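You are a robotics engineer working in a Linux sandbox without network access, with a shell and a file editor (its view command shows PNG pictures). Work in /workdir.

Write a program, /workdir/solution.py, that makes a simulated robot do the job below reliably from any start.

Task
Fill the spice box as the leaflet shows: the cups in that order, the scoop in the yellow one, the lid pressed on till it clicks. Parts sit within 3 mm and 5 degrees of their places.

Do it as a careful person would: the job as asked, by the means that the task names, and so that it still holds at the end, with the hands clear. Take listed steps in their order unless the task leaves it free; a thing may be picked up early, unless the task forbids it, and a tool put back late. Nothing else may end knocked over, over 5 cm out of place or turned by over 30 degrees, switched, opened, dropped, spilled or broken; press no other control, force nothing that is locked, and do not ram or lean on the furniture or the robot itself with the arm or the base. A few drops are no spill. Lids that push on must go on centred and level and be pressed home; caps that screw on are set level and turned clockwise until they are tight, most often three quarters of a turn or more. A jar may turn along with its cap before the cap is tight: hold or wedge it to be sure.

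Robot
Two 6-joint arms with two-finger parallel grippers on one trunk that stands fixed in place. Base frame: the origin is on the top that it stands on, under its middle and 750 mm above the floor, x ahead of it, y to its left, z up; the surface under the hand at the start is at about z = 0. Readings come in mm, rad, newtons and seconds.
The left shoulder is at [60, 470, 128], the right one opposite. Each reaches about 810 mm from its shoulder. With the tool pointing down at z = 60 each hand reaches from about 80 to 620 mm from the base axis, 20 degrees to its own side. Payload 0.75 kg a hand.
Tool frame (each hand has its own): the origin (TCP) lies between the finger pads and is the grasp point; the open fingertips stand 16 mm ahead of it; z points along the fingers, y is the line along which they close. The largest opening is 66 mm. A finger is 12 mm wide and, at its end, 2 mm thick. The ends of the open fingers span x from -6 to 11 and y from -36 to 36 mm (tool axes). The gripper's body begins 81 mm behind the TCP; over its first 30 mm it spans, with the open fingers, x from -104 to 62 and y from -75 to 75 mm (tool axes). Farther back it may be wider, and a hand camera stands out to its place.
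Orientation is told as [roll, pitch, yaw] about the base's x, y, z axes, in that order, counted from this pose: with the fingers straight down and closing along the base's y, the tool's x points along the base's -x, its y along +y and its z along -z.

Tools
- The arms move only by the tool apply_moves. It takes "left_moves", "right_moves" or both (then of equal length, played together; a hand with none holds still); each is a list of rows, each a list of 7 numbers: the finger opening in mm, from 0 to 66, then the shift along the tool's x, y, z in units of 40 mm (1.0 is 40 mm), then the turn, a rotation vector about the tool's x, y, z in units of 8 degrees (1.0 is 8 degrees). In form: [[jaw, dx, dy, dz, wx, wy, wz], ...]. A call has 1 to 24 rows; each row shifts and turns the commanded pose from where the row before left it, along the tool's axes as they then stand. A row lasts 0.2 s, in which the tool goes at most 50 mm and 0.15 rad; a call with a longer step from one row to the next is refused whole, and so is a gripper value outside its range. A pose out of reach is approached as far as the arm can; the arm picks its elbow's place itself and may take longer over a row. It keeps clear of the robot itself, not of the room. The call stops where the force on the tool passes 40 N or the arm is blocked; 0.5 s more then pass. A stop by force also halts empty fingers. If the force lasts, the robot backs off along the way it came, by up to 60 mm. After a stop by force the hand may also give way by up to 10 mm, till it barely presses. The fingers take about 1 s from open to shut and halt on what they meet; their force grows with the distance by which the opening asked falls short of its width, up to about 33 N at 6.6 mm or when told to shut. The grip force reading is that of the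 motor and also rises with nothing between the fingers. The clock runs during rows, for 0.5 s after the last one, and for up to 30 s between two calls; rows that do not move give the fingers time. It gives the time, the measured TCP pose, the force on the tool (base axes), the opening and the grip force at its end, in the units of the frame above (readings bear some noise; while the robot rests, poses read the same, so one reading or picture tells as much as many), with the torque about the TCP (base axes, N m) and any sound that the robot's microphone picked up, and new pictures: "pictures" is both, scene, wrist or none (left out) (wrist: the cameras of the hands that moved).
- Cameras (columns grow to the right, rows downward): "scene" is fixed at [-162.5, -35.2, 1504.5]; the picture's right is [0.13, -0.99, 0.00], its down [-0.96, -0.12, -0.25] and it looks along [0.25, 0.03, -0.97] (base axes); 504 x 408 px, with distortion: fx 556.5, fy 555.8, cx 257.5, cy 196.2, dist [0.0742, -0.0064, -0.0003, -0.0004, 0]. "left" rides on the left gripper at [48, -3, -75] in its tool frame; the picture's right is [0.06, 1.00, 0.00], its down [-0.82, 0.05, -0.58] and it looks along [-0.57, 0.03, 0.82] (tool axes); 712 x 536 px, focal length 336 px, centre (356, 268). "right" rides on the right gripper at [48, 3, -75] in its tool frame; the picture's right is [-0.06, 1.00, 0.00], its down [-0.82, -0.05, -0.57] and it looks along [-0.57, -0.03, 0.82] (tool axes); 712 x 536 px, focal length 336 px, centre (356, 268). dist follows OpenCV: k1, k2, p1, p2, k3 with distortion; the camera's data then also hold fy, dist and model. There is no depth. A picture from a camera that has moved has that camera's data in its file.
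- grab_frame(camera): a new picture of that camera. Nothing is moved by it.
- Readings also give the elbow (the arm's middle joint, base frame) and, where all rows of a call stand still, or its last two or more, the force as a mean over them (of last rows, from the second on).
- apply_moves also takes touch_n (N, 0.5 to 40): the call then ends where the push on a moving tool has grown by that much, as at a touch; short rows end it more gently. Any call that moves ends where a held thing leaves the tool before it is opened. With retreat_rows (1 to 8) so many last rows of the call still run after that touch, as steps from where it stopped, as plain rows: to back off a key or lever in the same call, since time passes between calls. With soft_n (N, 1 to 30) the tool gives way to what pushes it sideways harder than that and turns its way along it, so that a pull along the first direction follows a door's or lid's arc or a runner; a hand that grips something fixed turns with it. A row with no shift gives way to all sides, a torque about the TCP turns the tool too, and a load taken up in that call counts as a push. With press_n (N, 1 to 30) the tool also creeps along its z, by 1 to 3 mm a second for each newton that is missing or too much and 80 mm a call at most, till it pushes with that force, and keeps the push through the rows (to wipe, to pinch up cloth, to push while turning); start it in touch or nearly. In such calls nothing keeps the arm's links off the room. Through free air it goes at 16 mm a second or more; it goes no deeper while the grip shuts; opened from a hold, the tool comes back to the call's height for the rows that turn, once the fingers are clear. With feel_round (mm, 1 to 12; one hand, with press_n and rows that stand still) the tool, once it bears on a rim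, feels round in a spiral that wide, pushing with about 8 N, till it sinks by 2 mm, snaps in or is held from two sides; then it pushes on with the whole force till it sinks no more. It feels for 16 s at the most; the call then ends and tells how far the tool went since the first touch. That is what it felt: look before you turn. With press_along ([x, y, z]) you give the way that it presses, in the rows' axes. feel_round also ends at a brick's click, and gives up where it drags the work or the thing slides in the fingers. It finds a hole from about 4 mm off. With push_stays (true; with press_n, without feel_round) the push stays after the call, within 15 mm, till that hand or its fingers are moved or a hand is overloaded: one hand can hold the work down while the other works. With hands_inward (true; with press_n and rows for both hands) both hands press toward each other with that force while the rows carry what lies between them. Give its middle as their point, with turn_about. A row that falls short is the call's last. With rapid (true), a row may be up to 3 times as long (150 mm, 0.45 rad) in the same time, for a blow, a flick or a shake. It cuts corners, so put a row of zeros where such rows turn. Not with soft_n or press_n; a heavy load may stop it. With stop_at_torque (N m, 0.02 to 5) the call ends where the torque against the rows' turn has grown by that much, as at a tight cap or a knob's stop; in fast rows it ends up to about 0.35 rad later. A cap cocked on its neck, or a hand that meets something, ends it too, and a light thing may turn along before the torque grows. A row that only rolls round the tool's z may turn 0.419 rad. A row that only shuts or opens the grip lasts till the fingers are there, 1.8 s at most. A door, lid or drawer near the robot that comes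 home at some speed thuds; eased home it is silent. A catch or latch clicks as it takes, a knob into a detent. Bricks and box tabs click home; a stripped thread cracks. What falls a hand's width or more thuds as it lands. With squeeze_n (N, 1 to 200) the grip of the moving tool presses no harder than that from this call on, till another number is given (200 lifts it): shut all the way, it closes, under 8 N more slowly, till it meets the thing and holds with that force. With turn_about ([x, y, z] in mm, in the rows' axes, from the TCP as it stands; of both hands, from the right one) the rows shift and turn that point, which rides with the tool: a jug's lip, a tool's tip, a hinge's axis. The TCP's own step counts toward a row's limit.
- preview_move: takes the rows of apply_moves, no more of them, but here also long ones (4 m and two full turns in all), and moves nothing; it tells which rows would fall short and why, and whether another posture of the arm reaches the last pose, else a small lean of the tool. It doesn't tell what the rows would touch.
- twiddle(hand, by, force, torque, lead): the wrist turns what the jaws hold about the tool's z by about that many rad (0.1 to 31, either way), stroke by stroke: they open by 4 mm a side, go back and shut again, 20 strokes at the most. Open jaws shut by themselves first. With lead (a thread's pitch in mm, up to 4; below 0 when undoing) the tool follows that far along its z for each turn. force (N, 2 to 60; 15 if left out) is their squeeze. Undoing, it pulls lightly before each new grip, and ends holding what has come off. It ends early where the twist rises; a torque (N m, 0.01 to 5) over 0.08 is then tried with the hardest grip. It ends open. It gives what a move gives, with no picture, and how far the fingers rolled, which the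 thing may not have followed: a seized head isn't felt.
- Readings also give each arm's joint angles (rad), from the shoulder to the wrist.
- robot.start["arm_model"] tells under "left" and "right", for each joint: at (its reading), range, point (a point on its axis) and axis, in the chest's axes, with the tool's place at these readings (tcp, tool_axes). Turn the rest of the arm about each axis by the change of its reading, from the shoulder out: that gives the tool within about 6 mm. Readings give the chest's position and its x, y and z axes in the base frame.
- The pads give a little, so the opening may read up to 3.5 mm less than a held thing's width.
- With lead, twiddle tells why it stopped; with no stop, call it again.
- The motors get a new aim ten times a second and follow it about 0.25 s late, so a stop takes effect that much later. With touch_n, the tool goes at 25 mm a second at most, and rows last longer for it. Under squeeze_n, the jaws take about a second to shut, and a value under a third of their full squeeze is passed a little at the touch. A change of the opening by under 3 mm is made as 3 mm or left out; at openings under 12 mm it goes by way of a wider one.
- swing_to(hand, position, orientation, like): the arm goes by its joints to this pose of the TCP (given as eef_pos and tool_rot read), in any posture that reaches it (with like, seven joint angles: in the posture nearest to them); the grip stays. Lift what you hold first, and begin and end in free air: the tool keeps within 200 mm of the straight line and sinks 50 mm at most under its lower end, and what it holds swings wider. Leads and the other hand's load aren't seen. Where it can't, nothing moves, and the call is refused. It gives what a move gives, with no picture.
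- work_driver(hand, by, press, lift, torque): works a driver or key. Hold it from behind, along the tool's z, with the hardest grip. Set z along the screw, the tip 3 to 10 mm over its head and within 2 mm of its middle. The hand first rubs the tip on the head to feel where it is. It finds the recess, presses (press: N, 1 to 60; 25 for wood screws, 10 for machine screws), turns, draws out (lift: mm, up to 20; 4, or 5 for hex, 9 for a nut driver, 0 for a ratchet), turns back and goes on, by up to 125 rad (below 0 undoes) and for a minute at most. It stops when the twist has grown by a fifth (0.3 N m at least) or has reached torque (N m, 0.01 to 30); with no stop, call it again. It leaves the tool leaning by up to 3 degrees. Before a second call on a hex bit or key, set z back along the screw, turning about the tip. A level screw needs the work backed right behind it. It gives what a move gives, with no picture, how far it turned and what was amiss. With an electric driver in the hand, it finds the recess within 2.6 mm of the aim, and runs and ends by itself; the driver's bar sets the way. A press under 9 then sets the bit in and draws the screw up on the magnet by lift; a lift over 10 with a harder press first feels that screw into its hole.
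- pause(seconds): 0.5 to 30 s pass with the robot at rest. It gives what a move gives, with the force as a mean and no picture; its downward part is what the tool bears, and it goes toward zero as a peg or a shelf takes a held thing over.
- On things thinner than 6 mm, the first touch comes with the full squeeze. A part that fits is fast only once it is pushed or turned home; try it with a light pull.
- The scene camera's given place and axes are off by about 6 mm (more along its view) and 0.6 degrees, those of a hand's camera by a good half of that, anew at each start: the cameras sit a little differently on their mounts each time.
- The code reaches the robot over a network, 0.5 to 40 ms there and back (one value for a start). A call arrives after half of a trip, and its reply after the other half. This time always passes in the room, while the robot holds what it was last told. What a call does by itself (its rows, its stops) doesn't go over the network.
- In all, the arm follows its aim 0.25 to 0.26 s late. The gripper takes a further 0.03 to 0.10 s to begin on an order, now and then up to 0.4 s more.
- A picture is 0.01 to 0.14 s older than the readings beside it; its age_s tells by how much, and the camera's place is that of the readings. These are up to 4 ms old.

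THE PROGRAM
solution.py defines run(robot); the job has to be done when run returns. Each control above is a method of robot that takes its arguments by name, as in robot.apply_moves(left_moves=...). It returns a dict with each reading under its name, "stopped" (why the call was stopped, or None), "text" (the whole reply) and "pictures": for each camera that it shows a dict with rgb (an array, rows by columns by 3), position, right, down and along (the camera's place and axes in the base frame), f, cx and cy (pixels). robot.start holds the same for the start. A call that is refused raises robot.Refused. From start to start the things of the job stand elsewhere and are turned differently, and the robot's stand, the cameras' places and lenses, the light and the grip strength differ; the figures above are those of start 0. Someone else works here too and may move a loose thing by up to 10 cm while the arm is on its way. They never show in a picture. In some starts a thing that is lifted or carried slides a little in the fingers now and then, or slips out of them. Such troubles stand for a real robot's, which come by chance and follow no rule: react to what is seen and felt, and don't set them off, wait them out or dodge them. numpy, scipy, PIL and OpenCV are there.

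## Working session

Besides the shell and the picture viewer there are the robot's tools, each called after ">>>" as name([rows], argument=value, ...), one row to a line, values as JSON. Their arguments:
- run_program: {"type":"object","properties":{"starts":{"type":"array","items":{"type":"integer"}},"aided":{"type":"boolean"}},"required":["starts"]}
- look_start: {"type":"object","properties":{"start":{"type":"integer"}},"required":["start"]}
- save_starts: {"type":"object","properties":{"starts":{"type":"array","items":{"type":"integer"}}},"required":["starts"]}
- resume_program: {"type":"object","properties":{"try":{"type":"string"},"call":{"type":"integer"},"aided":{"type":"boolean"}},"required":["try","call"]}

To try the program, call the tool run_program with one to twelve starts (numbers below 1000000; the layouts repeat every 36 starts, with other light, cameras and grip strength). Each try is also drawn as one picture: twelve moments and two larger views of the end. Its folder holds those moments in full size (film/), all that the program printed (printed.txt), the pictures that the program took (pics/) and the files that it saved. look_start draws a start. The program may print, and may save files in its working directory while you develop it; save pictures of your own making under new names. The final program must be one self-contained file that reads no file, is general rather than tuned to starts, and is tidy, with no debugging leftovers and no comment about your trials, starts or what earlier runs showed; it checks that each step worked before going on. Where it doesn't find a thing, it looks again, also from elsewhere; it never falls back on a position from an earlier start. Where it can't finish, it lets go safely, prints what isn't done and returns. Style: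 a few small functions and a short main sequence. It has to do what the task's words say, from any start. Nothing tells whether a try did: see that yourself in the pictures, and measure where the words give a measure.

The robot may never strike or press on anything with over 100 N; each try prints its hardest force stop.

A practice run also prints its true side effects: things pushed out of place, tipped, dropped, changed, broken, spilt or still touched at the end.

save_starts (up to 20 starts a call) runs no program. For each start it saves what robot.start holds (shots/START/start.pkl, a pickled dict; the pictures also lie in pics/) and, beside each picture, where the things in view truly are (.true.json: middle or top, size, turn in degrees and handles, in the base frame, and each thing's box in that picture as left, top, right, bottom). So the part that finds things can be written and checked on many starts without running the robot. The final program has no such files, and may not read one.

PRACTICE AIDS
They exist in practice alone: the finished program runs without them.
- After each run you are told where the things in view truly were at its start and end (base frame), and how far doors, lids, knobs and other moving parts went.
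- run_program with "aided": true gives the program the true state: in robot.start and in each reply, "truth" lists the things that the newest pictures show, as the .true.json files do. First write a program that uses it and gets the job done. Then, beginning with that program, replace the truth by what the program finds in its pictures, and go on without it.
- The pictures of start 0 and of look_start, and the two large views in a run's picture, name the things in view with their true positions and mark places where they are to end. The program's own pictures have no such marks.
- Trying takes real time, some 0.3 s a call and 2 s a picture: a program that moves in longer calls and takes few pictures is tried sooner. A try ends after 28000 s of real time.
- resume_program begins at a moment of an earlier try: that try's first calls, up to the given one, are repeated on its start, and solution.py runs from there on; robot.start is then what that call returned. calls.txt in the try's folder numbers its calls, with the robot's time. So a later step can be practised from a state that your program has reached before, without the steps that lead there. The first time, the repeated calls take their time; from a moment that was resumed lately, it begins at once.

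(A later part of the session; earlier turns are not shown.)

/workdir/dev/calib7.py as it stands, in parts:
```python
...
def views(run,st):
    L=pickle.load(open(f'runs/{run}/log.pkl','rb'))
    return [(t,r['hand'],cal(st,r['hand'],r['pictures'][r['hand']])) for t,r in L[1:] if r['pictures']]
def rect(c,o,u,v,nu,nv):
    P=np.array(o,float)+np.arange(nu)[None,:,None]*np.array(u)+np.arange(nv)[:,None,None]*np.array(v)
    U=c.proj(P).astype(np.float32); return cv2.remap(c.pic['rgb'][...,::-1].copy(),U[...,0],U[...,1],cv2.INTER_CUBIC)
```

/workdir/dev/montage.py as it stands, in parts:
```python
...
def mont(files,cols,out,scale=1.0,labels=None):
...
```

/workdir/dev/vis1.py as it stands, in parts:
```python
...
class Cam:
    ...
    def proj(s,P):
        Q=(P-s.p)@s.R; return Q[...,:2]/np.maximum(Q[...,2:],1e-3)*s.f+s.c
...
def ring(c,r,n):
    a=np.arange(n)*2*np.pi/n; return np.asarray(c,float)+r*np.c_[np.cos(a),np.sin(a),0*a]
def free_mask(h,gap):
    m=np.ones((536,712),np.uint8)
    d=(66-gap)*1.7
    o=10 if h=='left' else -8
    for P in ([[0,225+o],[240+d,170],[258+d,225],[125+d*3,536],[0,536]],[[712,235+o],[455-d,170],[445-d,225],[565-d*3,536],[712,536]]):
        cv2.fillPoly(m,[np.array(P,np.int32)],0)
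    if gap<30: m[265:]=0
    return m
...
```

View /workdir/dev/a.png

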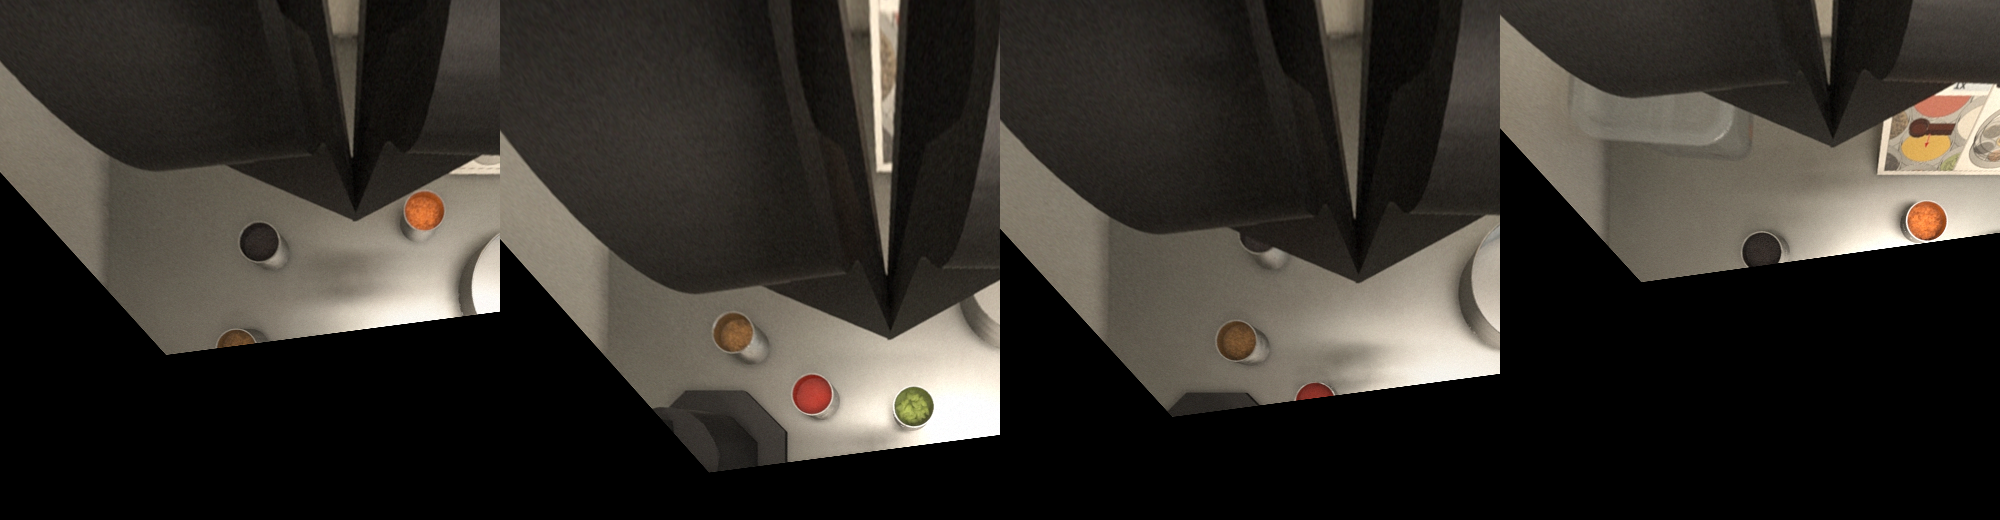

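```bash
cd /workdir; python3 -c "
exec(open('dev/calib7.py').read())
V=views('004_start1',1)
ims=[]
def grid(im,s,step=10):
    h,w=im.shape[:2]
    for k in range(-30,31):
        for j in range(-30,31):
            cv2.circle(im,(int(w/2+k*step/s),int(h/2+j*step/s)),2 if (k or j) else 4,(255,255,0),-1)
    return im
a=np.radians(169); u=np.array([np.cos(a),np.sin(a),0]); v=np.array([np.sin(a),-np.cos(a),0])
for k,z in ((9,10),(10,10),(8,10)):
    s=.125; ims.append(grid(rect(V[k][2],np.array([205,-295,z])-u*s*280-v*s*160,u*s,v*s,560,320),s))
# leaflet top view panel
V7=views('006_start14',14)
c=[c for t,h,c in V7 if t=='box'][1]
e=np.array([np.sin(np.radians(30)),0,np.cos(np.radians(30))])
ims.append(rect(c,np.array([491,-10,0])+e*125,[0,-.35,0],-e*.35,560,320))
c=V[3][2]; ims.append(rect(c,np.array([491,-10,0])+e*125,[0,-.35,0],-e*.35,560,320))
c=[c for t,h,c in V7 if t=='box'][18]; ims.append(rect(c,np.array([491,-10,0])+e*125,[0,-.35,0],-e*.35,560,320))
mont(ims,3,'dev/a.png')
# lid circles
D=[(c,np.array([359,-205.])) for t,h,c in V+views('006_start1',1)+views('007_start1',1)]+[(c,np.array([385,-210.])) for t,h,c in V7+views('007_start14',14)]
acc=0;n=0
rr=np.arange(5,100,.25); zz=np.arange(0,40,.5)
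for c,p in D:
    d=np.r_[p,16]-c.p
    if d@c.R[:,2]<.75*np.linalg.norm(d) or np.linalg.norm(d)>330: continue
    g=cv2.GaussianBlur(c.pic['rgb'].astype(np.float32).mean(2),(0,0),.6); m=np.hypot(cv2.Sobel(g,-1,1,0),cv2.Sobel(g,-1,0,1))/8; m=m/(m+8)*free_mask('left',66)
    A=ring([0,0,0],1,90); S=np.zeros((len(zz),len(rr)))
    for i,z in enumerate(zz):
        U=c.proj(np.r_[p,z]+rr[:,None,None]*A).astype(np.float32); S[i]=cv2.remap(m,U[...,0],U[...,1],cv2.INTER_LINEAR).mean(1)
    acc=acc+S;n+=1
print(n); acc/=n
from scipy.ndimage import maximum_filter
for i,j in np.argwhere((acc==maximum_filter(acc,(5,5)))&(acc>acc.max()*.5)): print('z',zz[i],'r',rr[j],round(acc[i,j],2))
im=cv2.resize((acc[::-1]/acc.max()*255).astype(np.uint8),None,fx=4,fy=4)
cv2.imwrite('dev/b.png',np.vstack([cv2.imread('dev/a.png')[:,:1680],cv2.copyMakeBorder(cv2.cvtColor(im,8),0,0,0,160,0)]))
"
```

```text
46
z 0.0 r 92.25 0.24
z 1.0 r 7.0 0.23
z 3.5 r 7.75 0.23
z 6.0 r 76.0 0.24
z 9.5 r 9.0 0.24
z 13.0 r 5.75 0.25
z 14.0 r 78.0 0.42
z 14.5 r 92.25 0.35
z 22.0 r 12.0 0.37
z 35.5 r 11.0 0.41
```

View /workdir/dev/b.png

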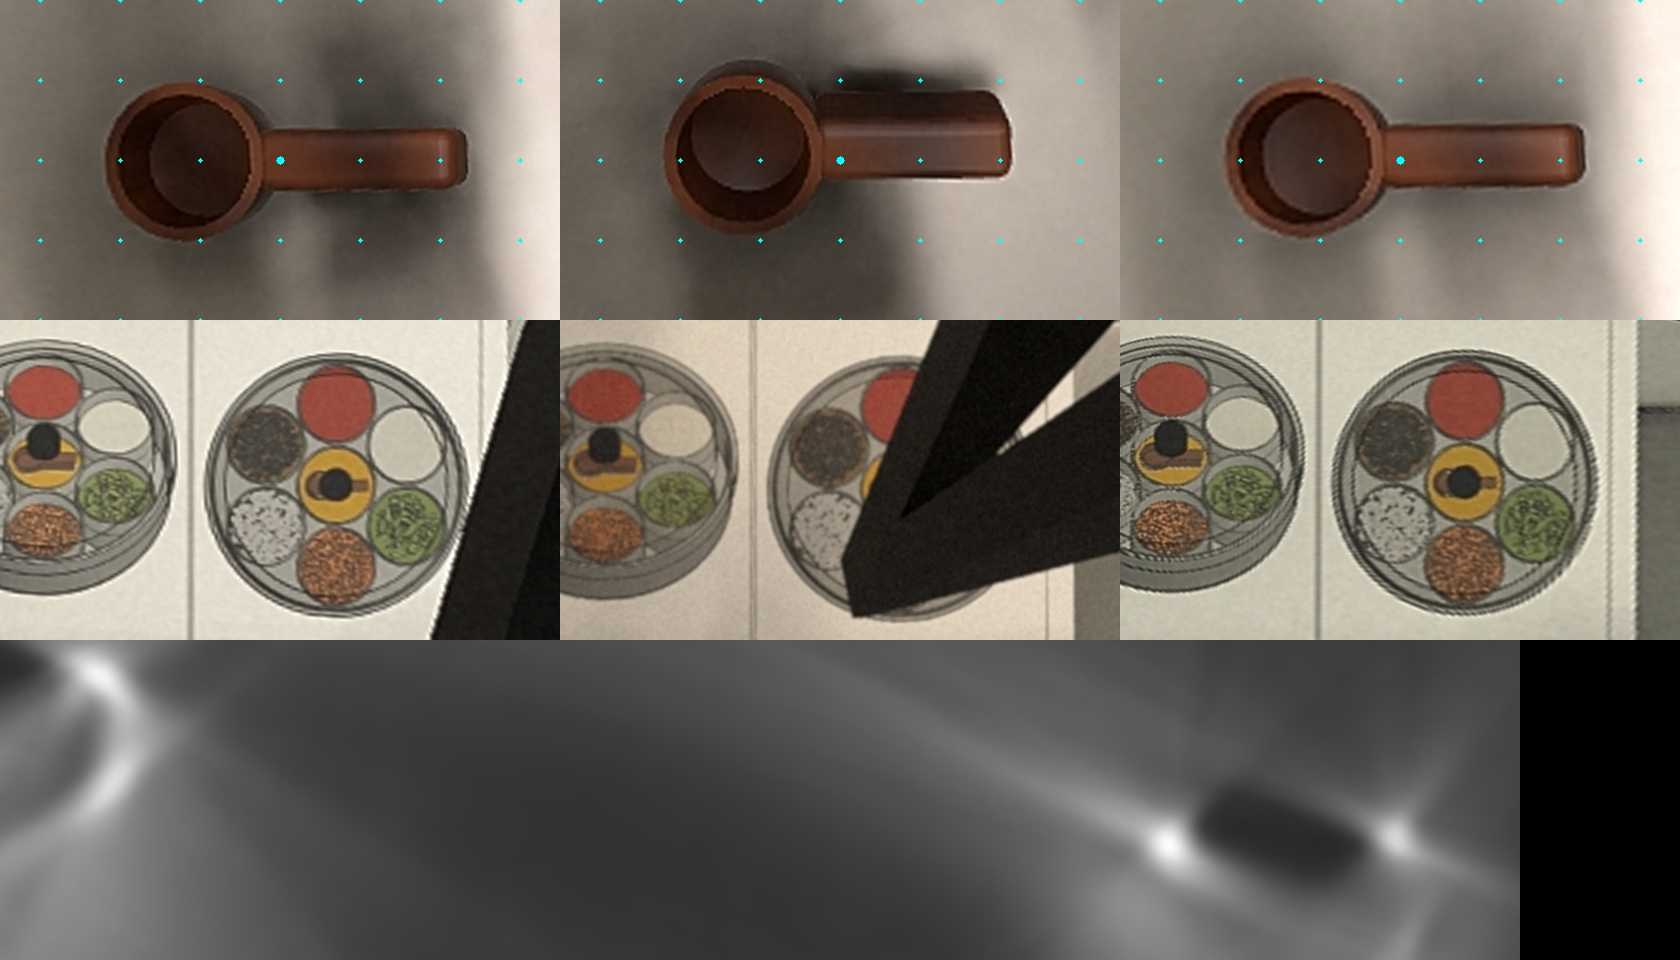

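```bash
cd /workdir; ls; ls dev runs; cat dev/lib1.py; cat dev/vis1.py
```

```text
dev
pics
runs
shots
solution.py
start0
dev:
a.png
a1.py
a2.py
a3.py
a4.py
a5.py
a6.py
a7.py
a_006_start1.png
a_006_start14.png
a_006_start2.png
b.png
calib7.py
e1.py
e2.py
e3.py
e4.py
edges.pkl
fits.pkl
kin.py
lib0.py
lib1.py
m0.png
m1.png
m2.png
montage.py
plot.py
stats.py
vis1.py

runs:
002_start1
004_start1
005_start1
006_start1
006_start14
006_start2
007_start1
007_start14
import numpy as np, pickle, os, time
from scipy.spatial.transform import Rotation as Rot
np.set_printoptions(precision=2,suppress=True,linewidth=200)
R0=np.diag([-1.,1,-1])
def rot(rpy): return Rot.from_euler('xyz',rpy).as_matrix()@R0
def rv(v): return Rot.from_rotvec(v).as_matrix()
def lg(R): return Rot.from_matrix(R).as_rotvec()
def Rz(a): c,s=np.cos(a),np.sin(a); return np.array([[c,-s,0],[s,c,0],[0,0,1]])
def Ry(a): c,s=np.cos(a),np.sin(a); return np.array([[c,0,s],[0,1,0],[-s,0,c]])
SH={'left':np.array([60,470,128.]),'right':np.array([60,-470,128.])}
SG={'left':np.array([-1,1,1,-1,1,-1.]),'right':np.ones(6)}
UP=np.array([59.55,0,300.]); FORE=300.; HAND=199.7
def fk(h,q):
    A=Rz(q[0])@Ry(q[1]); B=A@Ry(q[2]); R=B@Rz(q[3])@Ry(q[4])@Rz(q[5])
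    return SH[h]+A@UP+B[:,2]*FORE+R[:,2]*HAND,R
def ik(h,p,R):
    w=p-R[:,2]*HAND-SH[h]; q0=np.arctan2(w[1],w[0]); r=np.hypot(w[0],w[1]); d=np.linalg.norm(w)
    L=np.linalg.norm(UP); o=np.arctan2(UP[0],UP[2])
    c=np.clip((d*d-L*L-FORE**2)/(2*L*FORE),-1,1); e=np.arccos(c)
    q1=np.arctan2(r,w[2])-np.arctan2(FORE*np.sin(e),L+FORE*c)-o; q2=e+o
    M=(Rz(q0)@Ry(q1+q2)).T@R
    return np.array([q0,q1,q2,np.arctan2(M[1,2],M[0,2]),np.arccos(np.clip(M[2,2],-1,1)),np.arctan2(M[2,1],-M[2,0])])
LOG=[]
class Bot:
    def __init__(s,robot):
        s.r=robot; s.last=robot.start; s.cmd={}; s.jaw={}
        for h in('left','right'):
            s.cmd[h]=s.pose(h); s.jaw[h]=66
        LOG.append(('start',robot.start))
    def pose(s,h): return np.array(s.last[h+'_eef_pos']),rot(s.last[h+'_tool_rot'])
    def q(s,h): return ik(h,*s.pose(h))
    def go(s,h,p,R,jaw=None,step=30,astep=0.12,pic=None,tag='',still=0,quiet=False,**kw):
        p=np.array(p,float); p0,Ra=s.cmd[h]
        if jaw is not None: s.jaw[h]=jaw
        w=lg(Ra.T@R)
        n=int(max(1,np.ceil(np.linalg.norm(p-p0)/step),np.ceil(np.linalg.norm(w)/astep)))
        rows=[];Rc=Ra
        for i in range(n):
            rows.append([s.jaw[h],*(Rc.T@(p-p0)/n/40),*(np.degrees(w/n)/8)])
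            Rc=Rc@rv(w/n)
        rows+= [[s.jaw[h],0,0,0,0,0,0]]*still
        rows=[[float(x) for x in r] for r in rows]
        while rows:
            a=dict(kw); a[h+'_moves']=rows[:24]; rows=rows[24:]
            if pic and not rows: a['pictures']=pic
            s.last=s.r.apply_moves(**a)
            for k in s.last:
                if 'reach' in k or 'sound' in k or 'short' in k: print('NOTE',k,s.last[k])
            if s.last['stopped']: print('STOP',s.last['stopped']); break
        s.cmd[h]=(p,R)
        q,Q=s.pose(h)
        if not quiet: print(tag,h,'cmd',p.round(1),'err',(q-p).round(1),np.degrees(lg(Q@R.T)).round(2),'F',s.last[h+'_force'],'gap',s.last[h+'_finger_gap'],s.last[h+'_grasp_force'])
        LOG.append((tag,dict(s.last,cmd=(p,R),hand=h)))
        return s.last
def save():
    pickle.dump(LOG,open('log.pkl','wb'))
import cv2, numpy as np
from lib1 import *
class Cam:
    def __init__(s,pic,p=None,R=None):
        s.pic=pic; s.f=pic['f']; s.c=np.array([pic['cx']-0.5,pic['cy']-0.5])
        s.p=np.array(pic['position'],float) if p is None else p
        s.R=Rot.from_matrix(np.c_[pic['right'],pic['down'],pic['along']]).as_matrix() if R is None else R
    def proj(s,P):
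        Q=(P-s.p)@s.R; return Q[...,:2]/np.maximum(Q[...,2:],1e-3)*s.f+s.c
    def moved(s,x): return Cam(s.pic,s.p+x[:3],rv(x[3:6])@s.R)
    def ray(s,u): 
        u=np.asarray(u,float); return np.concatenate([(u-s.c)/s.f,np.ones(u.shape[:-1]+(1,))],-1)@s.R.T
    def plane(s,u,z):
        d=s.ray(u); return s.p+d*((z-s.p[2])/d[...,2:])
def ring(c,r,n):
    a=np.arange(n)*2*np.pi/n; return np.asarray(c,float)+r*np.c_[np.cos(a),np.sin(a),0*a]
def free_mask(h,gap):
    m=np.ones((536,712),np.uint8)
    d=(66-gap)*1.7
    o=10 if h=='left' else -8
    for P in ([[0,225+o],[240+d,170],[258+d,225],[125+d*3,536],[0,536]],[[712,235+o],[455-d,170],[445-d,225],[565-d*3,536],[712,536]]):
        cv2.fillPoly(m,[np.array(P,np.int32)],0)
    if gap<30: m[265:]=0
    return m
def profiles(img,U,N,W):
    t=np.arange(-W-4,W+4.01,0.5); T=np.c_[-N[:,1],N[:,0]]
    acc=0
    for k in(-2,-1,0,1,2):
        M=(U[:,None]+N[:,None]*t[None,:,None]+k*T[:,None]).astype(np.float32)
        acc=acc+cv2.remap(img,M[...,0],M[...,1],cv2.INTER_CUBIC,borderMode=cv2.BORDER_REPLICATE)
    g=np.sqrt((np.gradient(acc/5,axis=1)**2).mean(-1))*2
    return t,g
def lookup(S,t,X):
    k=np.clip((X-t[0])*2,0,len(t)-1.001); i=k.astype(int); f=k-i; r=np.arange(len(S))
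    return S[r,i]*(1-f)+S[r,i+1]*f
def track(img,mask,model,x,sig,Ws=(30,6,2.5),rng=np.random.default_rng(0),g0=8):
    """model(x)-> list of (inner pts, outer pts) in px"""
    x=np.array(x,float); x0=x.copy(); sig=np.array(sig,float)
    mid=lambda x: np.vstack([(a+b)/2 for a,b in model(x)])
    for W in Ws:
        cur=model(x); U=mid(x)
        T=np.vstack([np.roll(a+b,-1,0)-np.roll(a+b,1,0) for a,b in cur]); N=np.c_[T[:,1],-T[:,0]]/(np.linalg.norm(T,axis=1)[:,None]+1e-9)
        hw=np.abs((np.vstack([b-a for a,b in cur])*N).sum(1))/2
        hw=np.where(hw>1e-6,np.hypot(hw,0.6),0)
        ok=(U[:,0]>2)&(U[:,1]>2)&(U[:,0]<709)&(U[:,1]<533)
        ok[ok]=mask[U[ok,1].astype(int),U[ok,0].astype(int)]>0
        if ok.sum()<12: return x,0,ok,None
        J=np.array([((mid(x+np.eye(len(x))[k]*sig[k]*1e-3)-U)*N).sum(1)*1e3 for k in range(len(x))]).T[ok]
        t,g=profiles(img,U[ok],N[ok],W); e=g/(g+g0)
        tt=t[8:-8]; H=np.minimum(hw[ok],3.9)
        S=(lookup(e,t,tt[:,None]-H)+lookup(e,t,tt[:,None]+H)).T/2
        z0=(x-x0)/sig; d=np.zeros(len(x)); n=len(S)
        if W>3:
            Sb=cv2.GaussianBlur(S,(0,1),W/15+0.5); Sb=Sb-cv2.blur(Sb,(21,1))
            pk=(Sb>np.roll(Sb,1,1))&(Sb>=np.roll(Sb,-1,1))&(Sb>0); w=np.where(pk,Sb,0)**2
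            K=1500; idx=rng.choice(w.size,(K,len(x)),p=(w/w.sum()).ravel()); i,j=np.unravel_index(idx,w.shape)
            A=J[i]; D=np.linalg.solve(A.transpose(0,2,1)@A+np.eye(len(x))*.5,(np.einsum('kij,ki->kj',A,tt[j])-z0*.5)[...,None])[...,0]
            D[0]=0
            Sb[:,[0,-1]]=0
            sc=lookup(Sb,tt,D@J.T).mean(1)-0.002*((D+z0)**2).sum(1)
            C=D[np.argsort(-sc)[:12]]
        else: C=d[None]
        best=None
        q=np.sqrt(g); P=(lookup(q,t,tt[:,None]-H)*lookup(q,t,tt[:,None]+H)).T; P=np.sqrt(P)+.5*(lookup(q,t,tt[:,None]-H)+lookup(q,t,tt[:,None]+H)).T
        for d in C:
            for s in ((2,1.5,1) if W>3 else (1.5,1,1,1)):
                r=J@d; k=np.argmax(P*np.exp(-(tt[None]-r[:,None])**2/(2*4*s*s)),1).clip(1,len(tt)-2); i=np.arange(n)
                for _ in range(2):
                    k=(k+(P[i,k+1]>P[i,k])-(P[i,k-1]>P[i,k])).clip(1,len(tt)-2)
                m=tt[k]+.25*np.clip((P[i,k+1]-P[i,k-1])/np.maximum(2*P[i,k]-P[i,k+1]-P[i,k-1],1e-6),-1,1)
                for _ in range(3):
                    a=S[i,k]**2/(1+((m-J@d)/(.4*s))**2)
                    d=np.linalg.solve((J.T*a)@J+np.eye(len(x))*.1,(J.T*a)@m-z0*.1)
            sc=lookup(S,tt,J@d).mean()-0.002*((d+z0)**2).sum()
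            if best is None or sc>best[0]: best=(sc,d,m-J@d,a,U[ok]+N[ok]*m[:,None],N[ok])
        x=x+best[1]*sig
    return x,best[0],ok,best[2:]
def draw(pic,curves,scale=1):
    im=cv2.resize(pic['rgb'][...,::-1].copy(),None,fx=scale,fy=scale,interpolation=cv2.INTER_CUBIC)
    for U,c in curves:
        for u in U:
            if abs(u).max()<3000: cv2.circle(im,tuple(((u+.5)*scale*8-4).astype(int).tolist()),6,c,-1,cv2.LINE_AA,3)
    return im
```

```bash
cd /workdir; cat dev/calib7.py; cat dev/a7.py; cat dev/e4.py; cat dev/montage.py; cat dev/stats.py
```

```text
import sys,pickle; sys.path.insert(0,'dev')
from vis1 import *; from montage import *
def mount(h):
    s=1 if h=='left' else -1
    return np.array([48.5,-2.5*s,-75]),Rot.from_matrix(np.array([[.06*s,.998,0],[-.8167,.0487*s,-.575],[-.574,.0345*s,.818]]).T).as_matrix()
CAL={(1,'left'):([-1.6,.6,-.5,5,-.6,-4.9],[-3.1,4.1,-.2],[-.3,-.1,-.1],[-3.6,-4.9,-1.1]),(1,'right'):([-.5,0,.2,2.3,1.4,1.4],[-.6,2.2,3.1],[-.1,0,0],[7.4,-3.7,-1.2]),
(14,'left'):([-.4,.1,-.1,1.5,.1,-.3],[3.8,-.8,-1.6],[0,0,0],[-1.4,.1,.1]),(14,'right'):([.2,-.2,-.2,-1.2,-.6,-.8],[.5,-2.8,0],[.1,-.1,0],[-5.5,1.7,-.8])}
def cal(st,h,pic):
    dq,mt,mr,sh=CAL[st,h]; mp,mR=mount(h); c=Cam(pic); Rt=c.R@mR.T; q=ik(h,c.p-Rt@mp,Rt)
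    p,R=fk(h,q+np.radians(dq)); return Cam(pic,p+sh+R@(mp+mt),R@rv(np.radians(mr))@mR)
def views(run,st):
    L=pickle.load(open(f'runs/{run}/log.pkl','rb'))
    return [(t,r['hand'],cal(st,r['hand'],r['pictures'][r['hand']])) for t,r in L[1:] if r['pictures']]
def rect(c,o,u,v,nu,nv):
    P=np.array(o,float)+np.arange(nu)[None,:,None]*np.array(u)+np.arange(nv)[:,None,None]*np.array(v)
    U=c.proj(P).astype(np.float32); return cv2.remap(c.pic['rgb'][...,::-1].copy(),U[...,0],U[...,1],cv2.INTER_CUBIC)
import sys,pickle; sys.path.insert(0,'dev')
from vis1 import *
F=pickle.load(open('dev/edges.pkl','rb'))
def mount(h):
    s=1 if h=='left' else -1
    return np.array([48.5,-2.5*s,-75]),Rot.from_matrix(np.array([[.06*s,.998,0],[-.8167,.0487*s,-.575],[-.574,.0345*s,.818]]).T).as_matrix()
NM=['turmeric cup','chilli cup','salt cup','cardamom cup','lentil cup','mustard cup','cumin cup','spice box']
for run in sorted({f[0] for f in F}):
  for h in('left','right'):
    mp,mR=mount(h); D=[]
    for rn,tag,hh,pic,q,sg,E,Fo in F:
        if rn==run and hh==h:
            c=Cam(pic); Rt=c.R@mR.T; D.append((ik(h,c.p-Rt@mp,Rt),sg,pic,E,tag))
    N0=48
    for kind in ('shift','shift+grav','shift+grav+link','shift+grav+tilt'):
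        def resid(x,split=False):
            o=[]
            for q,sg,pic,E,tag in D:
                dq=x[:6].copy(); s1=np.sin(q[1]+.2); s2=np.sin(q[1]+q[2])
                if 'grav' in kind: dq[1]+=x[18]*s1+x[19]*s2; dq[2]+=x[20]*s2
                p,R=fk(h,q+dq); p=p+100*x[12:15]
                if 'link' in kind: p=p+100*(x[15]*R[:,2]+x[16]*(Rz(q[0])@Ry(q[1]))[:,2]+x[17]*(Rz(q[0])@Ry(q[1]+q[2]))[:,2])
                if 'tilt' in kind: A=rv([x[21],x[22],0]); p=SH[h]+A@(p-SH[h]); R=A@R
                c=Cam(pic,p+R@(mp+x[6:9]),R@rv(x[9:12])@mR)
                o.append(np.concatenate([((c.proj(P+np.r_[.3*x[32+2*NM.index(n):][:2],0 if 'cup' in n else x[29]]+A*(27+x[30] if 'cup' in n else 87.25+x[31]))-U)*N).sum(1)[::3] for n,P,A,U,N,w in E]))
            if split: return o
            return np.r_[np.concatenate(o)*.5,x[:6]/.05,x[6:9]/3,x[9:12]/.006,x[12:29]/.05,x[29:]]
        if kind=='shift': x=np.zeros(N0)
        for it in range(3):
            r=resid(x); J=np.array([(resid(x+np.eye(N0)[k]*1e-5)-r)/1e-5 for k in range(N0)]).T; d=0*x
            for _ in range(6):
                w=1/np.sqrt(1+((r+J@d)/.5)**2); w[-N0:]=1; d=-np.linalg.solve((J.T*w)@J,(J.T*w)@r)
            x=x+d
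        e=np.array([np.sqrt((a**2).mean()) for a in resid(x,True)])
        print(run[4:],h[0],kind[-5:],'med %.2f max %.2f'%(np.median(e),e.max()),'dq',np.degrees(x[:6]).round(1),'mt',x[6:9].round(1),np.degrees(x[9:12]).round(1),'sh',(100*x[12:18]).round(1),np.degrees(x[18:23]).round(1),'z,r',x[29:32])
def run(robot):
    b=Bot(robot); rng=np.random.default_rng(0)
    T={t['name']:np.array(t['centre']) for t in robot.start['truth']}
    B=T['spice box']
    b.go('right',[300,-350,250],rot([0,0,0]),quiet=True)
    b.go('left',[300,300,250],rot([0,0,0]),quiet=True)
    for h,s in (('left',1),('right',-1)):
        # backlash probe
        q0=ik(h,np.array([200,s*120,200.]),rot([0,0,0]))
        for j in range(6):
            for sg in (1,-1):
                d=np.eye(6)[j]*sg*0.08
                b.go(h,*fk(h,q0+d),quiet=True)
                b.go(h,*fk(h,q0),pic='wrist',tag=f'bl{j}{sg}',still=3,quiet=True)
        for k in range(40):
            while True:
                p=np.array([rng.uniform(100,380),s*rng.uniform(-20,330),rng.uniform(130,260)])
                if 230<np.hypot(*(p-SH[h])[:2])<540 and np.hypot(*p[:2])>200: break
            az=ik(h,p,rot([0,0,0]))[0]
            yaw=az+np.clip(np.angle(np.exp(1j*(np.arctan2(s*120-p[1],260-p[0])+rng.normal()*0.5-az))),-2.4,2.4)
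            p0,Ra=b.cmd[h]; y0=ik(h,p0,Ra); y0=y0[0]-y0[5]
            if abs(y0-yaw)>2.5: b.go(h,(p+p0)/2,rot([0,0,(yaw+y0)/2]),quiet=True)
            b.go(h,p,rot([0,0,yaw]),quiet=True)
            q=ik(h,p,rot([0,0,yaw]))+rng.choice([-1,1],6)*[.04,.05,.05,.06,.06,.06]
            q[2]=max(q[2],.45)
            b.go(h,*fk(h,q),pic='wrist',tag='rand',still=3,quiet=True)
        b.go(h,[300,s*350,250],rot([0,0,0]),quiet=True)
    save()
import cv2, numpy as np, sys
def mont(files,cols,out,scale=1.0,labels=None):
    ims=[cv2.imread(f) if isinstance(f,str) else f for f in files]
    ims=[cv2.resize(i,None,fx=scale,fy=scale,interpolation=cv2.INTER_AREA if scale<1 else cv2.INTER_CUBIC) for i in ims]
    h=max(i.shape[0] for i in ims); w=max(i.shape[1] for i in ims)
    rows=(len(ims)+cols-1)//cols
    M=np.zeros((rows*h,cols*w,3),np.uint8)
    for k,i in enumerate(ims):
        M[k//cols*h:k//cols*h+i.shape[0],k%cols*w:k%cols*w+i.shape[1]]=i
        if labels: cv2.putText(M,str(labels[k]),(k%cols*w+4,k//cols*h+18),0,0.6,(0,255,255),2)
    cv2.imwrite(out,M)
import json,pickle,numpy as np
D={}
for s in range(36):
    T=json.load(open(f'shots/{s}/pics/000_scene.true.json'))['things']
    st=pickle.load(open(f'shots/{s}/start.pkl','rb'))
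    for t in T: D.setdefault(t['name'],[]).append(t['centre']+[t['yaw']]+t['size'])
    d={t['name']:t for t in T}
    print(s,' '.join(f"{n.split()[0][:4] if 'spice' not in n else n.split()[-1]}({d[n]['centre'][0]:.0f},{d[n]['centre'][1]:.0f})" for n in d if 'cup' in n or 'spice' in n), 'sc_yaw',d.get('spice scoop',{}).get('yaw'))
for n,v in D.items():
    v=np.array(v); print(n,len(v),v.min(0),v.max(0))
for s in range(36):
    st=pickle.load(open(f'shots/{s}/start.pkl','rb'))
    print(s,st['left_eef_pos'],st['right_eef_pos'],st['pictures']['scene']['position'],st['pictures']['scene']['f'],st['pictures']['left']['f'],st['pictures']['right']['f'],st['chest position'])
```

View /workdir/start0/pics/000_scene.png

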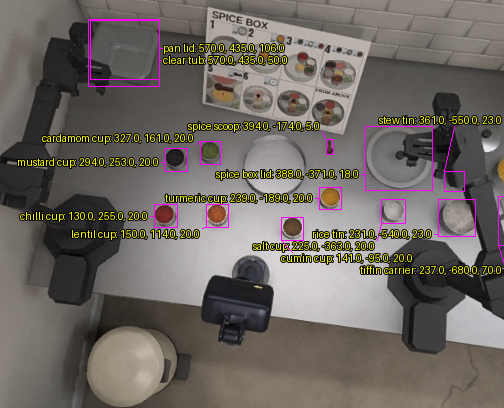

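```bash
cd /workdir; python3 dev/stats.py | head -60; ls runs/006_start1 runs/006_start1/film; cat shots/1/pics/000_scene.true.json | head -c 2500
```

```text
0 turm(239,-189) chil(130,255) salt(225,-363) card(327,161) lent(150,114) must(294,253) cumi(141,-95) scoop(394,-174) lid(388,-371) sc_yaw 7.0
1 turm(96,-241) chil(148,317) salt(372,-365) card(132,183) lent(414,173) must(372,393) cumi(230,422) scoop(205,-295) lid(359,-205) box(310,25) leaflet(584,25) sc_yaw 169.0
2 turm(146,79) chil(31,259) salt(83,-259) card(154,-56) lent(124,182) must(295,223) cumi(406,361) scoop(89,-140) lid(360,-187) box(310,25) leaflet(584,25) sc_yaw 2.0
3 turm(32,-303) chil(138,27) salt(281,-173) card(412,219) lent(390,354) must(90,173) cumi(259,124) scoop(144,-156) lid(384,-371) box(311,-25) leaflet(584,-25) sc_yaw -167.0
4 turm(106,-270) chil(226,248) salt(211,-199) card(351,270) lent(403,155) must(112,53) cumi(290,121) scoop(241,-399) lid(386,-260) box(311,-25) leaflet(584,-25) sc_yaw 66.0
5 turm(292,143) chil(188,292) salt(49,-324) card(197,155) lent(394,140) must(161,74) cumi(433,248) scoop(211,-173) lid(365,-283) box(310,-25) leaflet(584,-25) sc_yaw -102.0
6 turm(370,-330) chil(101,197) salt(160,-101) card(175,372) lent(320,250) must(397,404) cumi(84,88) scoop(172,-323) lid(385,-160) box(310,75) leaflet(584,75) sc_yaw 105.0
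7 turm(115,-197) chil(137,12) salt(179,-327) card(115,121) lent(331,148) must(154,292) cumi(327,338) scoop(272,-443) lid(357,-236) box(311,-25) leaflet(586,28) sc_yaw -132.0
8 turm(102,-331) chil(384,256) salt(368,-438) card(338,146) lent(96,310) must(204,254) cumi(130,43) scoop(182,-403) lid(363,-249) sc_yaw 78.0
9 turm(137,-33) chil(434,146) salt(176,-301) card(324,133) lent(442,8) must(279,293) cumi(209,136) scoop(78,-298) lid(352,-261) box(310,-25) leaflet(584,-25) sc_yaw 90.0
10 turm(82,-168) chil(245,257) salt(153,-47) card(265,172) lent(369,165) must(124,65) cumi(410,334) scoop(130,-262) lid(347,-276) leaflet(539,76) box(311,-25) sc_yaw -9.0
11 turm(43,-247) chil(256,316) salt(108,-66) card(120,73) lent(308,472) must(152,294) cumi(406,332) scoop(422,-99) lid(384,-256) box(310,75) leaflet(584,75) sc_yaw 22.0
12 turm(174,-104) chil(215,393) salt(133,-251) card(402,385) lent(333,262) must(163,186) cumi(119,5) scoop(319,-329) lid(386,-160) box(310,75) leaflet(584,75) sc_yaw 43.0
13 turm(160,-202) chil(349,259) salt(186,-295) card(155,-7) lent(476,257) must(188,331) cumi(162,124) scoop(191,-457) lid(342,-278) box(311,-25) leaflet(584,-25) sc_yaw -20.0
14 turm(398,-348) chil(275,312) salt(116,-59) card(225,-126) lent(432,252) must(159,124) cumi(252,202) scoop(147,-252) lid(385,-210) box(310,25) leaflet(584,25) sc_yaw 6.0
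15 turm(411,-443) chil(413,219) salt(258,-405) card(128,11) lent(397,130) must(240,291) cumi(168,97) scoop(71,-103) lid(342,-251) box(310,-25) sc_yaw -54.0
16 turm(25,-148) chil(262,278) salt(146,-131) card(257,138) lent(368,175) must(129,266) cumi(133,135) scoop(400,-427) lid(333,-237) box(310,-25) leaflet(564,-10) sc_yaw 64.0
17 turm(297,-240) salt(137,-34) card(203,141) lent(377,141) must(115,235) cumi(283,252) scoop(459,-176) lid(528,-350) leaflet(529,88) box(310,-25) sc_yaw 138.0
18 turm(167,-171) chil(382,223) salt(153,127) card(274,284) lent(25,189) must(342,402) cumi(437,360) scoop(493,-261) lid(318,-145) box(310,75) leaflet(584,75) sc_yaw -132.0
19 turm(263,-269) chil(330,334) salt(215,-178) card(125,16) lent(367,201) must(179,257) cumi(156,125) scoop(180,-342) lid(434,-383) box(311,-25) leaflet(541,43) sc_yaw -94.0
20 turm(95,-124) chil(361,172) salt(224,-318) card(153,136) lent(437,338) must(248,331) cumi(120,27) scoop(176,-242) lid(365,-212) box(310,25) leaflet(584,25) sc_yaw 70.0
21 turm(171,-174) chil(138,-48) salt(99,-295) card(387,134) lent(161,134) must(436,264) cumi(280,135) scoop(289,-436) lid(366,-245) box(311,-25) leaflet(584,-25) sc_yaw 89.0
22 turm(311,247) chil(350,412) salt(107,142) card(218,259) lent(95,329) must(317,328) cumi(405,253) scoop(320,-120) lid(139,-203) sc_yaw 118.0
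23 turm(165,39) chil(321,222) salt(219,-385) card(105,129) lent(331,127) must(332,317) cumi(186,281) scoop(234,-188) lid(472,-332) box(310,-25) leaflet(559,15) sc_yaw -150.0
24 turm(158,-126) chil(418,223) salt(276,-420) card(115,105) lent(303,150) must(304,247) cumi(353,339) scoop(449,-90) lid(361,-260) box(311,-25) leaflet(584,-25) sc_yaw 76.0
25 turm(41,-298) chil(365,173) salt(155,-214) card(272,168) must(527,282) cumi(150,-109) scoop(313,-429) lid(366,-259) box(310,-25) leaflet(584,-25) sc_yaw -8.0
26 turm(163,-33) chil(323,364) salt(172,-125) card(370,202) lent(141,62) must(192,208) cumi(13,214) scoop(206,-316) lid(370,-251) box(310,25) leaflet(584,25) sc_yaw -39.0
27 turm(263,-269) chil(323,166) salt(116,-115) card(163,59) lent(266,307) must(229,183) cumi(370,252) scoop(256,-184) lid(424,-365) box(311,-25) leaflet(575,-19) sc_yaw 160.0
28 turm(100,-328) chil(326,322) salt(242,-415) card(139,-97) lent(420,279) must(241,186) cumi(418,169) scoop(36,-105) lid(353,-239) box(310,-25) leaflet(587,-9) sc_yaw -46.0
29 turm(138,47) chil(141,253) salt(84,-335) card(133,-100) lent(196,155) must(357,124) cumi(287,331) scoop(255,-426) lid(336,-265) box(310,-25) leaflet(584,-25) sc_yaw 138.0
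30 turm(87,81) chil(119,304) salt(134,-330) card(236,162) lent(433,154) must(265,347) cumi(438,267) scoop(415,-435) lid(333,-259) box(311,-25) leaflet(584,-25) sc_yaw -14.0
31 turm(144,-81) chil(90,313) salt(194,-245) card(158,182) lent(444,261) must(157,21) cumi(258,145) scoop(113,-348) lid(366,-233) box(310,-25) leaflet(584,-25) sc_yaw -16.0
32 turm(73,99) chil(334,546) salt(149,-182) card(165,343) lent(213,497) must(143,184) cumi(410,370) scoop(208,31) lid(360,-40) box(310,175) leaflet(584,175) sc_yaw -50.0
33 turm(98,116) chil(331,229) salt(87,-333) card(285,335) lent(184,281) must(207,433) cumi(381,349) scoop(179,-71) lid(353,-253) box(310,75) leaflet(584,75) sc_yaw -138.0
34 turm(207,-279) chil(362,148) salt(126,4) card(187,126) lent(505,288) must(80,221) cumi(203,329) scoop(127,-86) lid(383,-242) box(311,-25) leaflet(588,-32) sc_yaw -170.0
35 turm(147,5) chil(326,373) salt(126,-151) card(408,130) lent(510,236) must(273,244) cumi(23,112) scoop(368,-436) lid(373,-245) box(310,-25) leaflet(584,-25) sc_yaw 105.0
turmeric cup 36 [  25. -443.   20. -178.   56.   56.   40.] [411. 247.  20. 180.  56.  56.  40.]
chilli cup 35 [  31.  -48.   20. -178.   56.   56.   40.] [434. 546.  20. 179.  56.  56.  40.]
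salt cup 36 [  49. -438.   20. -170.   56.   56.   40.] [372. 142.  20. 173.  56.  56.  40.]
cardamom cup 36 [ 105. -126.   20. -175.   56.   56.   40.] [412. 385.  20. 170.  56.  56.  40.]
lentil cup 35 [  25.    8.   20. -172.   56.   56.   40.] [510. 497.  20. 177.  56.  56.  40.]
mustard cup 36 [  80.   21.   20. -165.   56.   56.   40.] [527. 433.  20. 179.  56.  56.  40.]
cumin cup 36 [  13. -109.   20. -179.   56.   56.   40.] [438. 422.  20. 171.  56.  56.  40.]
spice scoop 36 [  36. -457.    5. -170.   44.   20.   10.] [493.  31.   5. 169.  44.  20.  10.]
spice box lid 36 [ 139. -383.   18. -170.  185.  185.   36.] [528. -40.  18. 180. 185. 185.  36.]
pan lid 19 [570. 435. 106. -94. 176. 162.  18.] [570. 635. 106. -94. 176. 162.  18.]
clear tub 14 [570. 435.  50. -94. 176. 162. 100.] [570. 535.  50. -94. 176. 162. 100.]
rice tin 28 [ 231. -540.   23.  -90.   96.   96.   46.] [ 231. -340.   23.  -90.   96.   96.   46.]
stew tin 25 [ 361. -550.   23.  -90.   96.   96.   46.] [ 361. -350.   23.  -90.   96.   96.   46.]
tiffin carrier 6 [ 237. -680.   70.  -90.  113.  117.  140.] [ 237. -580.   70.  -90.  113.  117.  140.]
spice box 33 [310. -25.  23. -90. 178. 178.  46.] [311. 175.  23. -90. 178. 178.  46.]
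spice box leaflet 32 [529. -32. 133. -93. 420. 193. 265.] [588. 175. 133. -88. 420. 193. 265.]
tiffin lid 8 [ 483. -605.   18.  -90.   96.   96.   35.] [ 483. -505.   18.  -90.   96.   96.   35.]
dal tin 5 [ 376. -680.   23.  -90.   96.   96.   46.] [ 376. -580.   23.  -90.   96.   96.   46.]
0 [395.6, 469.8, 204.8] [266.5, -365.4, 335.6] [-162.5  -35.2 1504.5] 556.5 336.4 336.4 [0.0, 0.1, 128.2]
1 [284.4, 59.1, 262.9] [294.0, -198.3, 304.1] [-223.   339.  1382.7] 556.5 336.4 336.4 [0.0, -0.1, 128.1]
2 [336.3, 249.3, 215.3] [275.2, -91.8, 259.4] [-226.6   86.5 1388.5] 556.5 336.4 336.4 [0.1, -0.2, 127.9]
3 [348.5, 65.8, 212.9] [343.2, -239.9, 243.1] [   6.9  309.6 1128.5] 520.4 336.4 336.4 [0.2, -0.1, 128.1]
4 [349.8, 55.8, 213.0] [341.5, -240.9, 269.5] [-247.4   54.5 1348.3] 556.5 336.4 336.4 [0.2, 0.1, 128.1]
5 [332.9, 121.3, 213.9] [331.3, -124.2, 214.0] [   4.  -219.6 1095.8] 305.7 336.4 336.4 [0.1, 0.0, 128.0]
runs/006_start1:
calls.txt
film
film.png
log.pkl
pics
printed.txt
solution.py

runs/006_start1/film:
00_0s.png
01_18s.png
02_30s.png
03_48s.png
04_60s.png
05_79s.png
06_91s.png
07_112s.png
08_126s.png
09_151s.png
10_169s.png
11_194s.png
{"time_s": 0.0, "things": [{"name": "turmeric cup", "centre": [96.0, -241.0, 20.0], "size": [56.0, 56.0, 40.0], "yaw": -155.0, "tilt": 0, "foot_top_z": [0.0, 40.0], "box": [331, 147, 354, 172]}, {"name": "chilli cup", "centre": [148.0, 317.0, 20.0], "size": [56.0, 56.0, 40.0], "yaw": 1.0, "tilt": 0, "foot_top_z": [0.0, 40.0], "box": [152, 267, 177, 293]}, {"name": "salt cup", "centre": [372.0, -365.0, 20.0], "size": [56.0, 56.0, 40.0], "yaw": 90.0, "tilt": 0, "foot_top_z": [0.0, 40.0], "box": [296, 55, 317, 79]}, {"name": "cardamom cup", "centre": [132.0, 183.0, 20.0], "size": [56.0, 56.0, 40.0], "yaw": 6.0, "tilt": 0, "foot_top_z":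 [0.0, 40.0], "box": [200, 237, 223, 263]}, {"name": "lentil cup", "centre": [414.0, 173.0, 20.0], "size": [56.0, 56.0, 40.0], "yaw": 117.0, "tilt": 0, "foot_top_z": [0.0, 40.0], "box": [135, 158, 158, 182]}, {"name": "mustard cup", "centre": [372.0, 393.0, 20.0], "size": [56.0, 56.0, 40.0], "yaw": 96.0, "tilt": 0, "foot_top_z": [0.0, 40.0], "box": [74, 221, 100, 246]}, {"name": "cumin cup", "centre": [230.0, 422.0, 20.0], "size": [56.0, 56.0, 40.0], "yaw": 95.0, "tilt": 0, "foot_top_z": [0.0, 40.0], "box": [97, 271, 117, 296]}, {"name": "spice scoop", "centre": [205.0, -295.0, 5.0], "size": [44.0, 20.0, 10.0], "yaw": 169.0, "tilt": 0, "foot_top_z": [0.0, 11.0], "box": [323, 115, 333, 130]}, {"name": "spice box lid", "centre": [359.0, -205.0, 18.0], "size": [185.0, 185.0, 36.0], "yaw": -102.0, "tilt": 0, "foot_top_z": [0.0, 36.0], "box": [234, 75, 300, 135]}, {"name": "spice box", "centre": [310.0, 25.0, 23.0], "size": [178.0, 178.0, 46.0], "yaw": -90.0, "tilt": 0, "foot_top_z": [0.0, 46.0], "box": [183, 130, 248, 197]}, {"name": "spice box leaflet", "centre": [584.0, 25.0, 133.0], "size": [420.0, 193.0, 265.0], "yaw": -90.0, "tilt": 0, "foot_top_z": [0.0, 265.0], "box": [45, -19, 232, 167]}, {"name": "rice tin", "centre": [231.0, -490.0, 23.0], "size": [96.0, 96.0, 46.0], "yaw": -90.0, "tilt": 0, "foot_top_z": [0.0, 46.0], "box": [355, 54, 392, 91]}, {"name": "stew tin", "centre": [361.0, -500.0, 23.0], "size": [96.0, 96.0, 46.0], "yaw": -90.0, "tilt": 0, "foot_top_z": [0.0, 46.0], "box": [326, 24, 361, 60]}]}
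```

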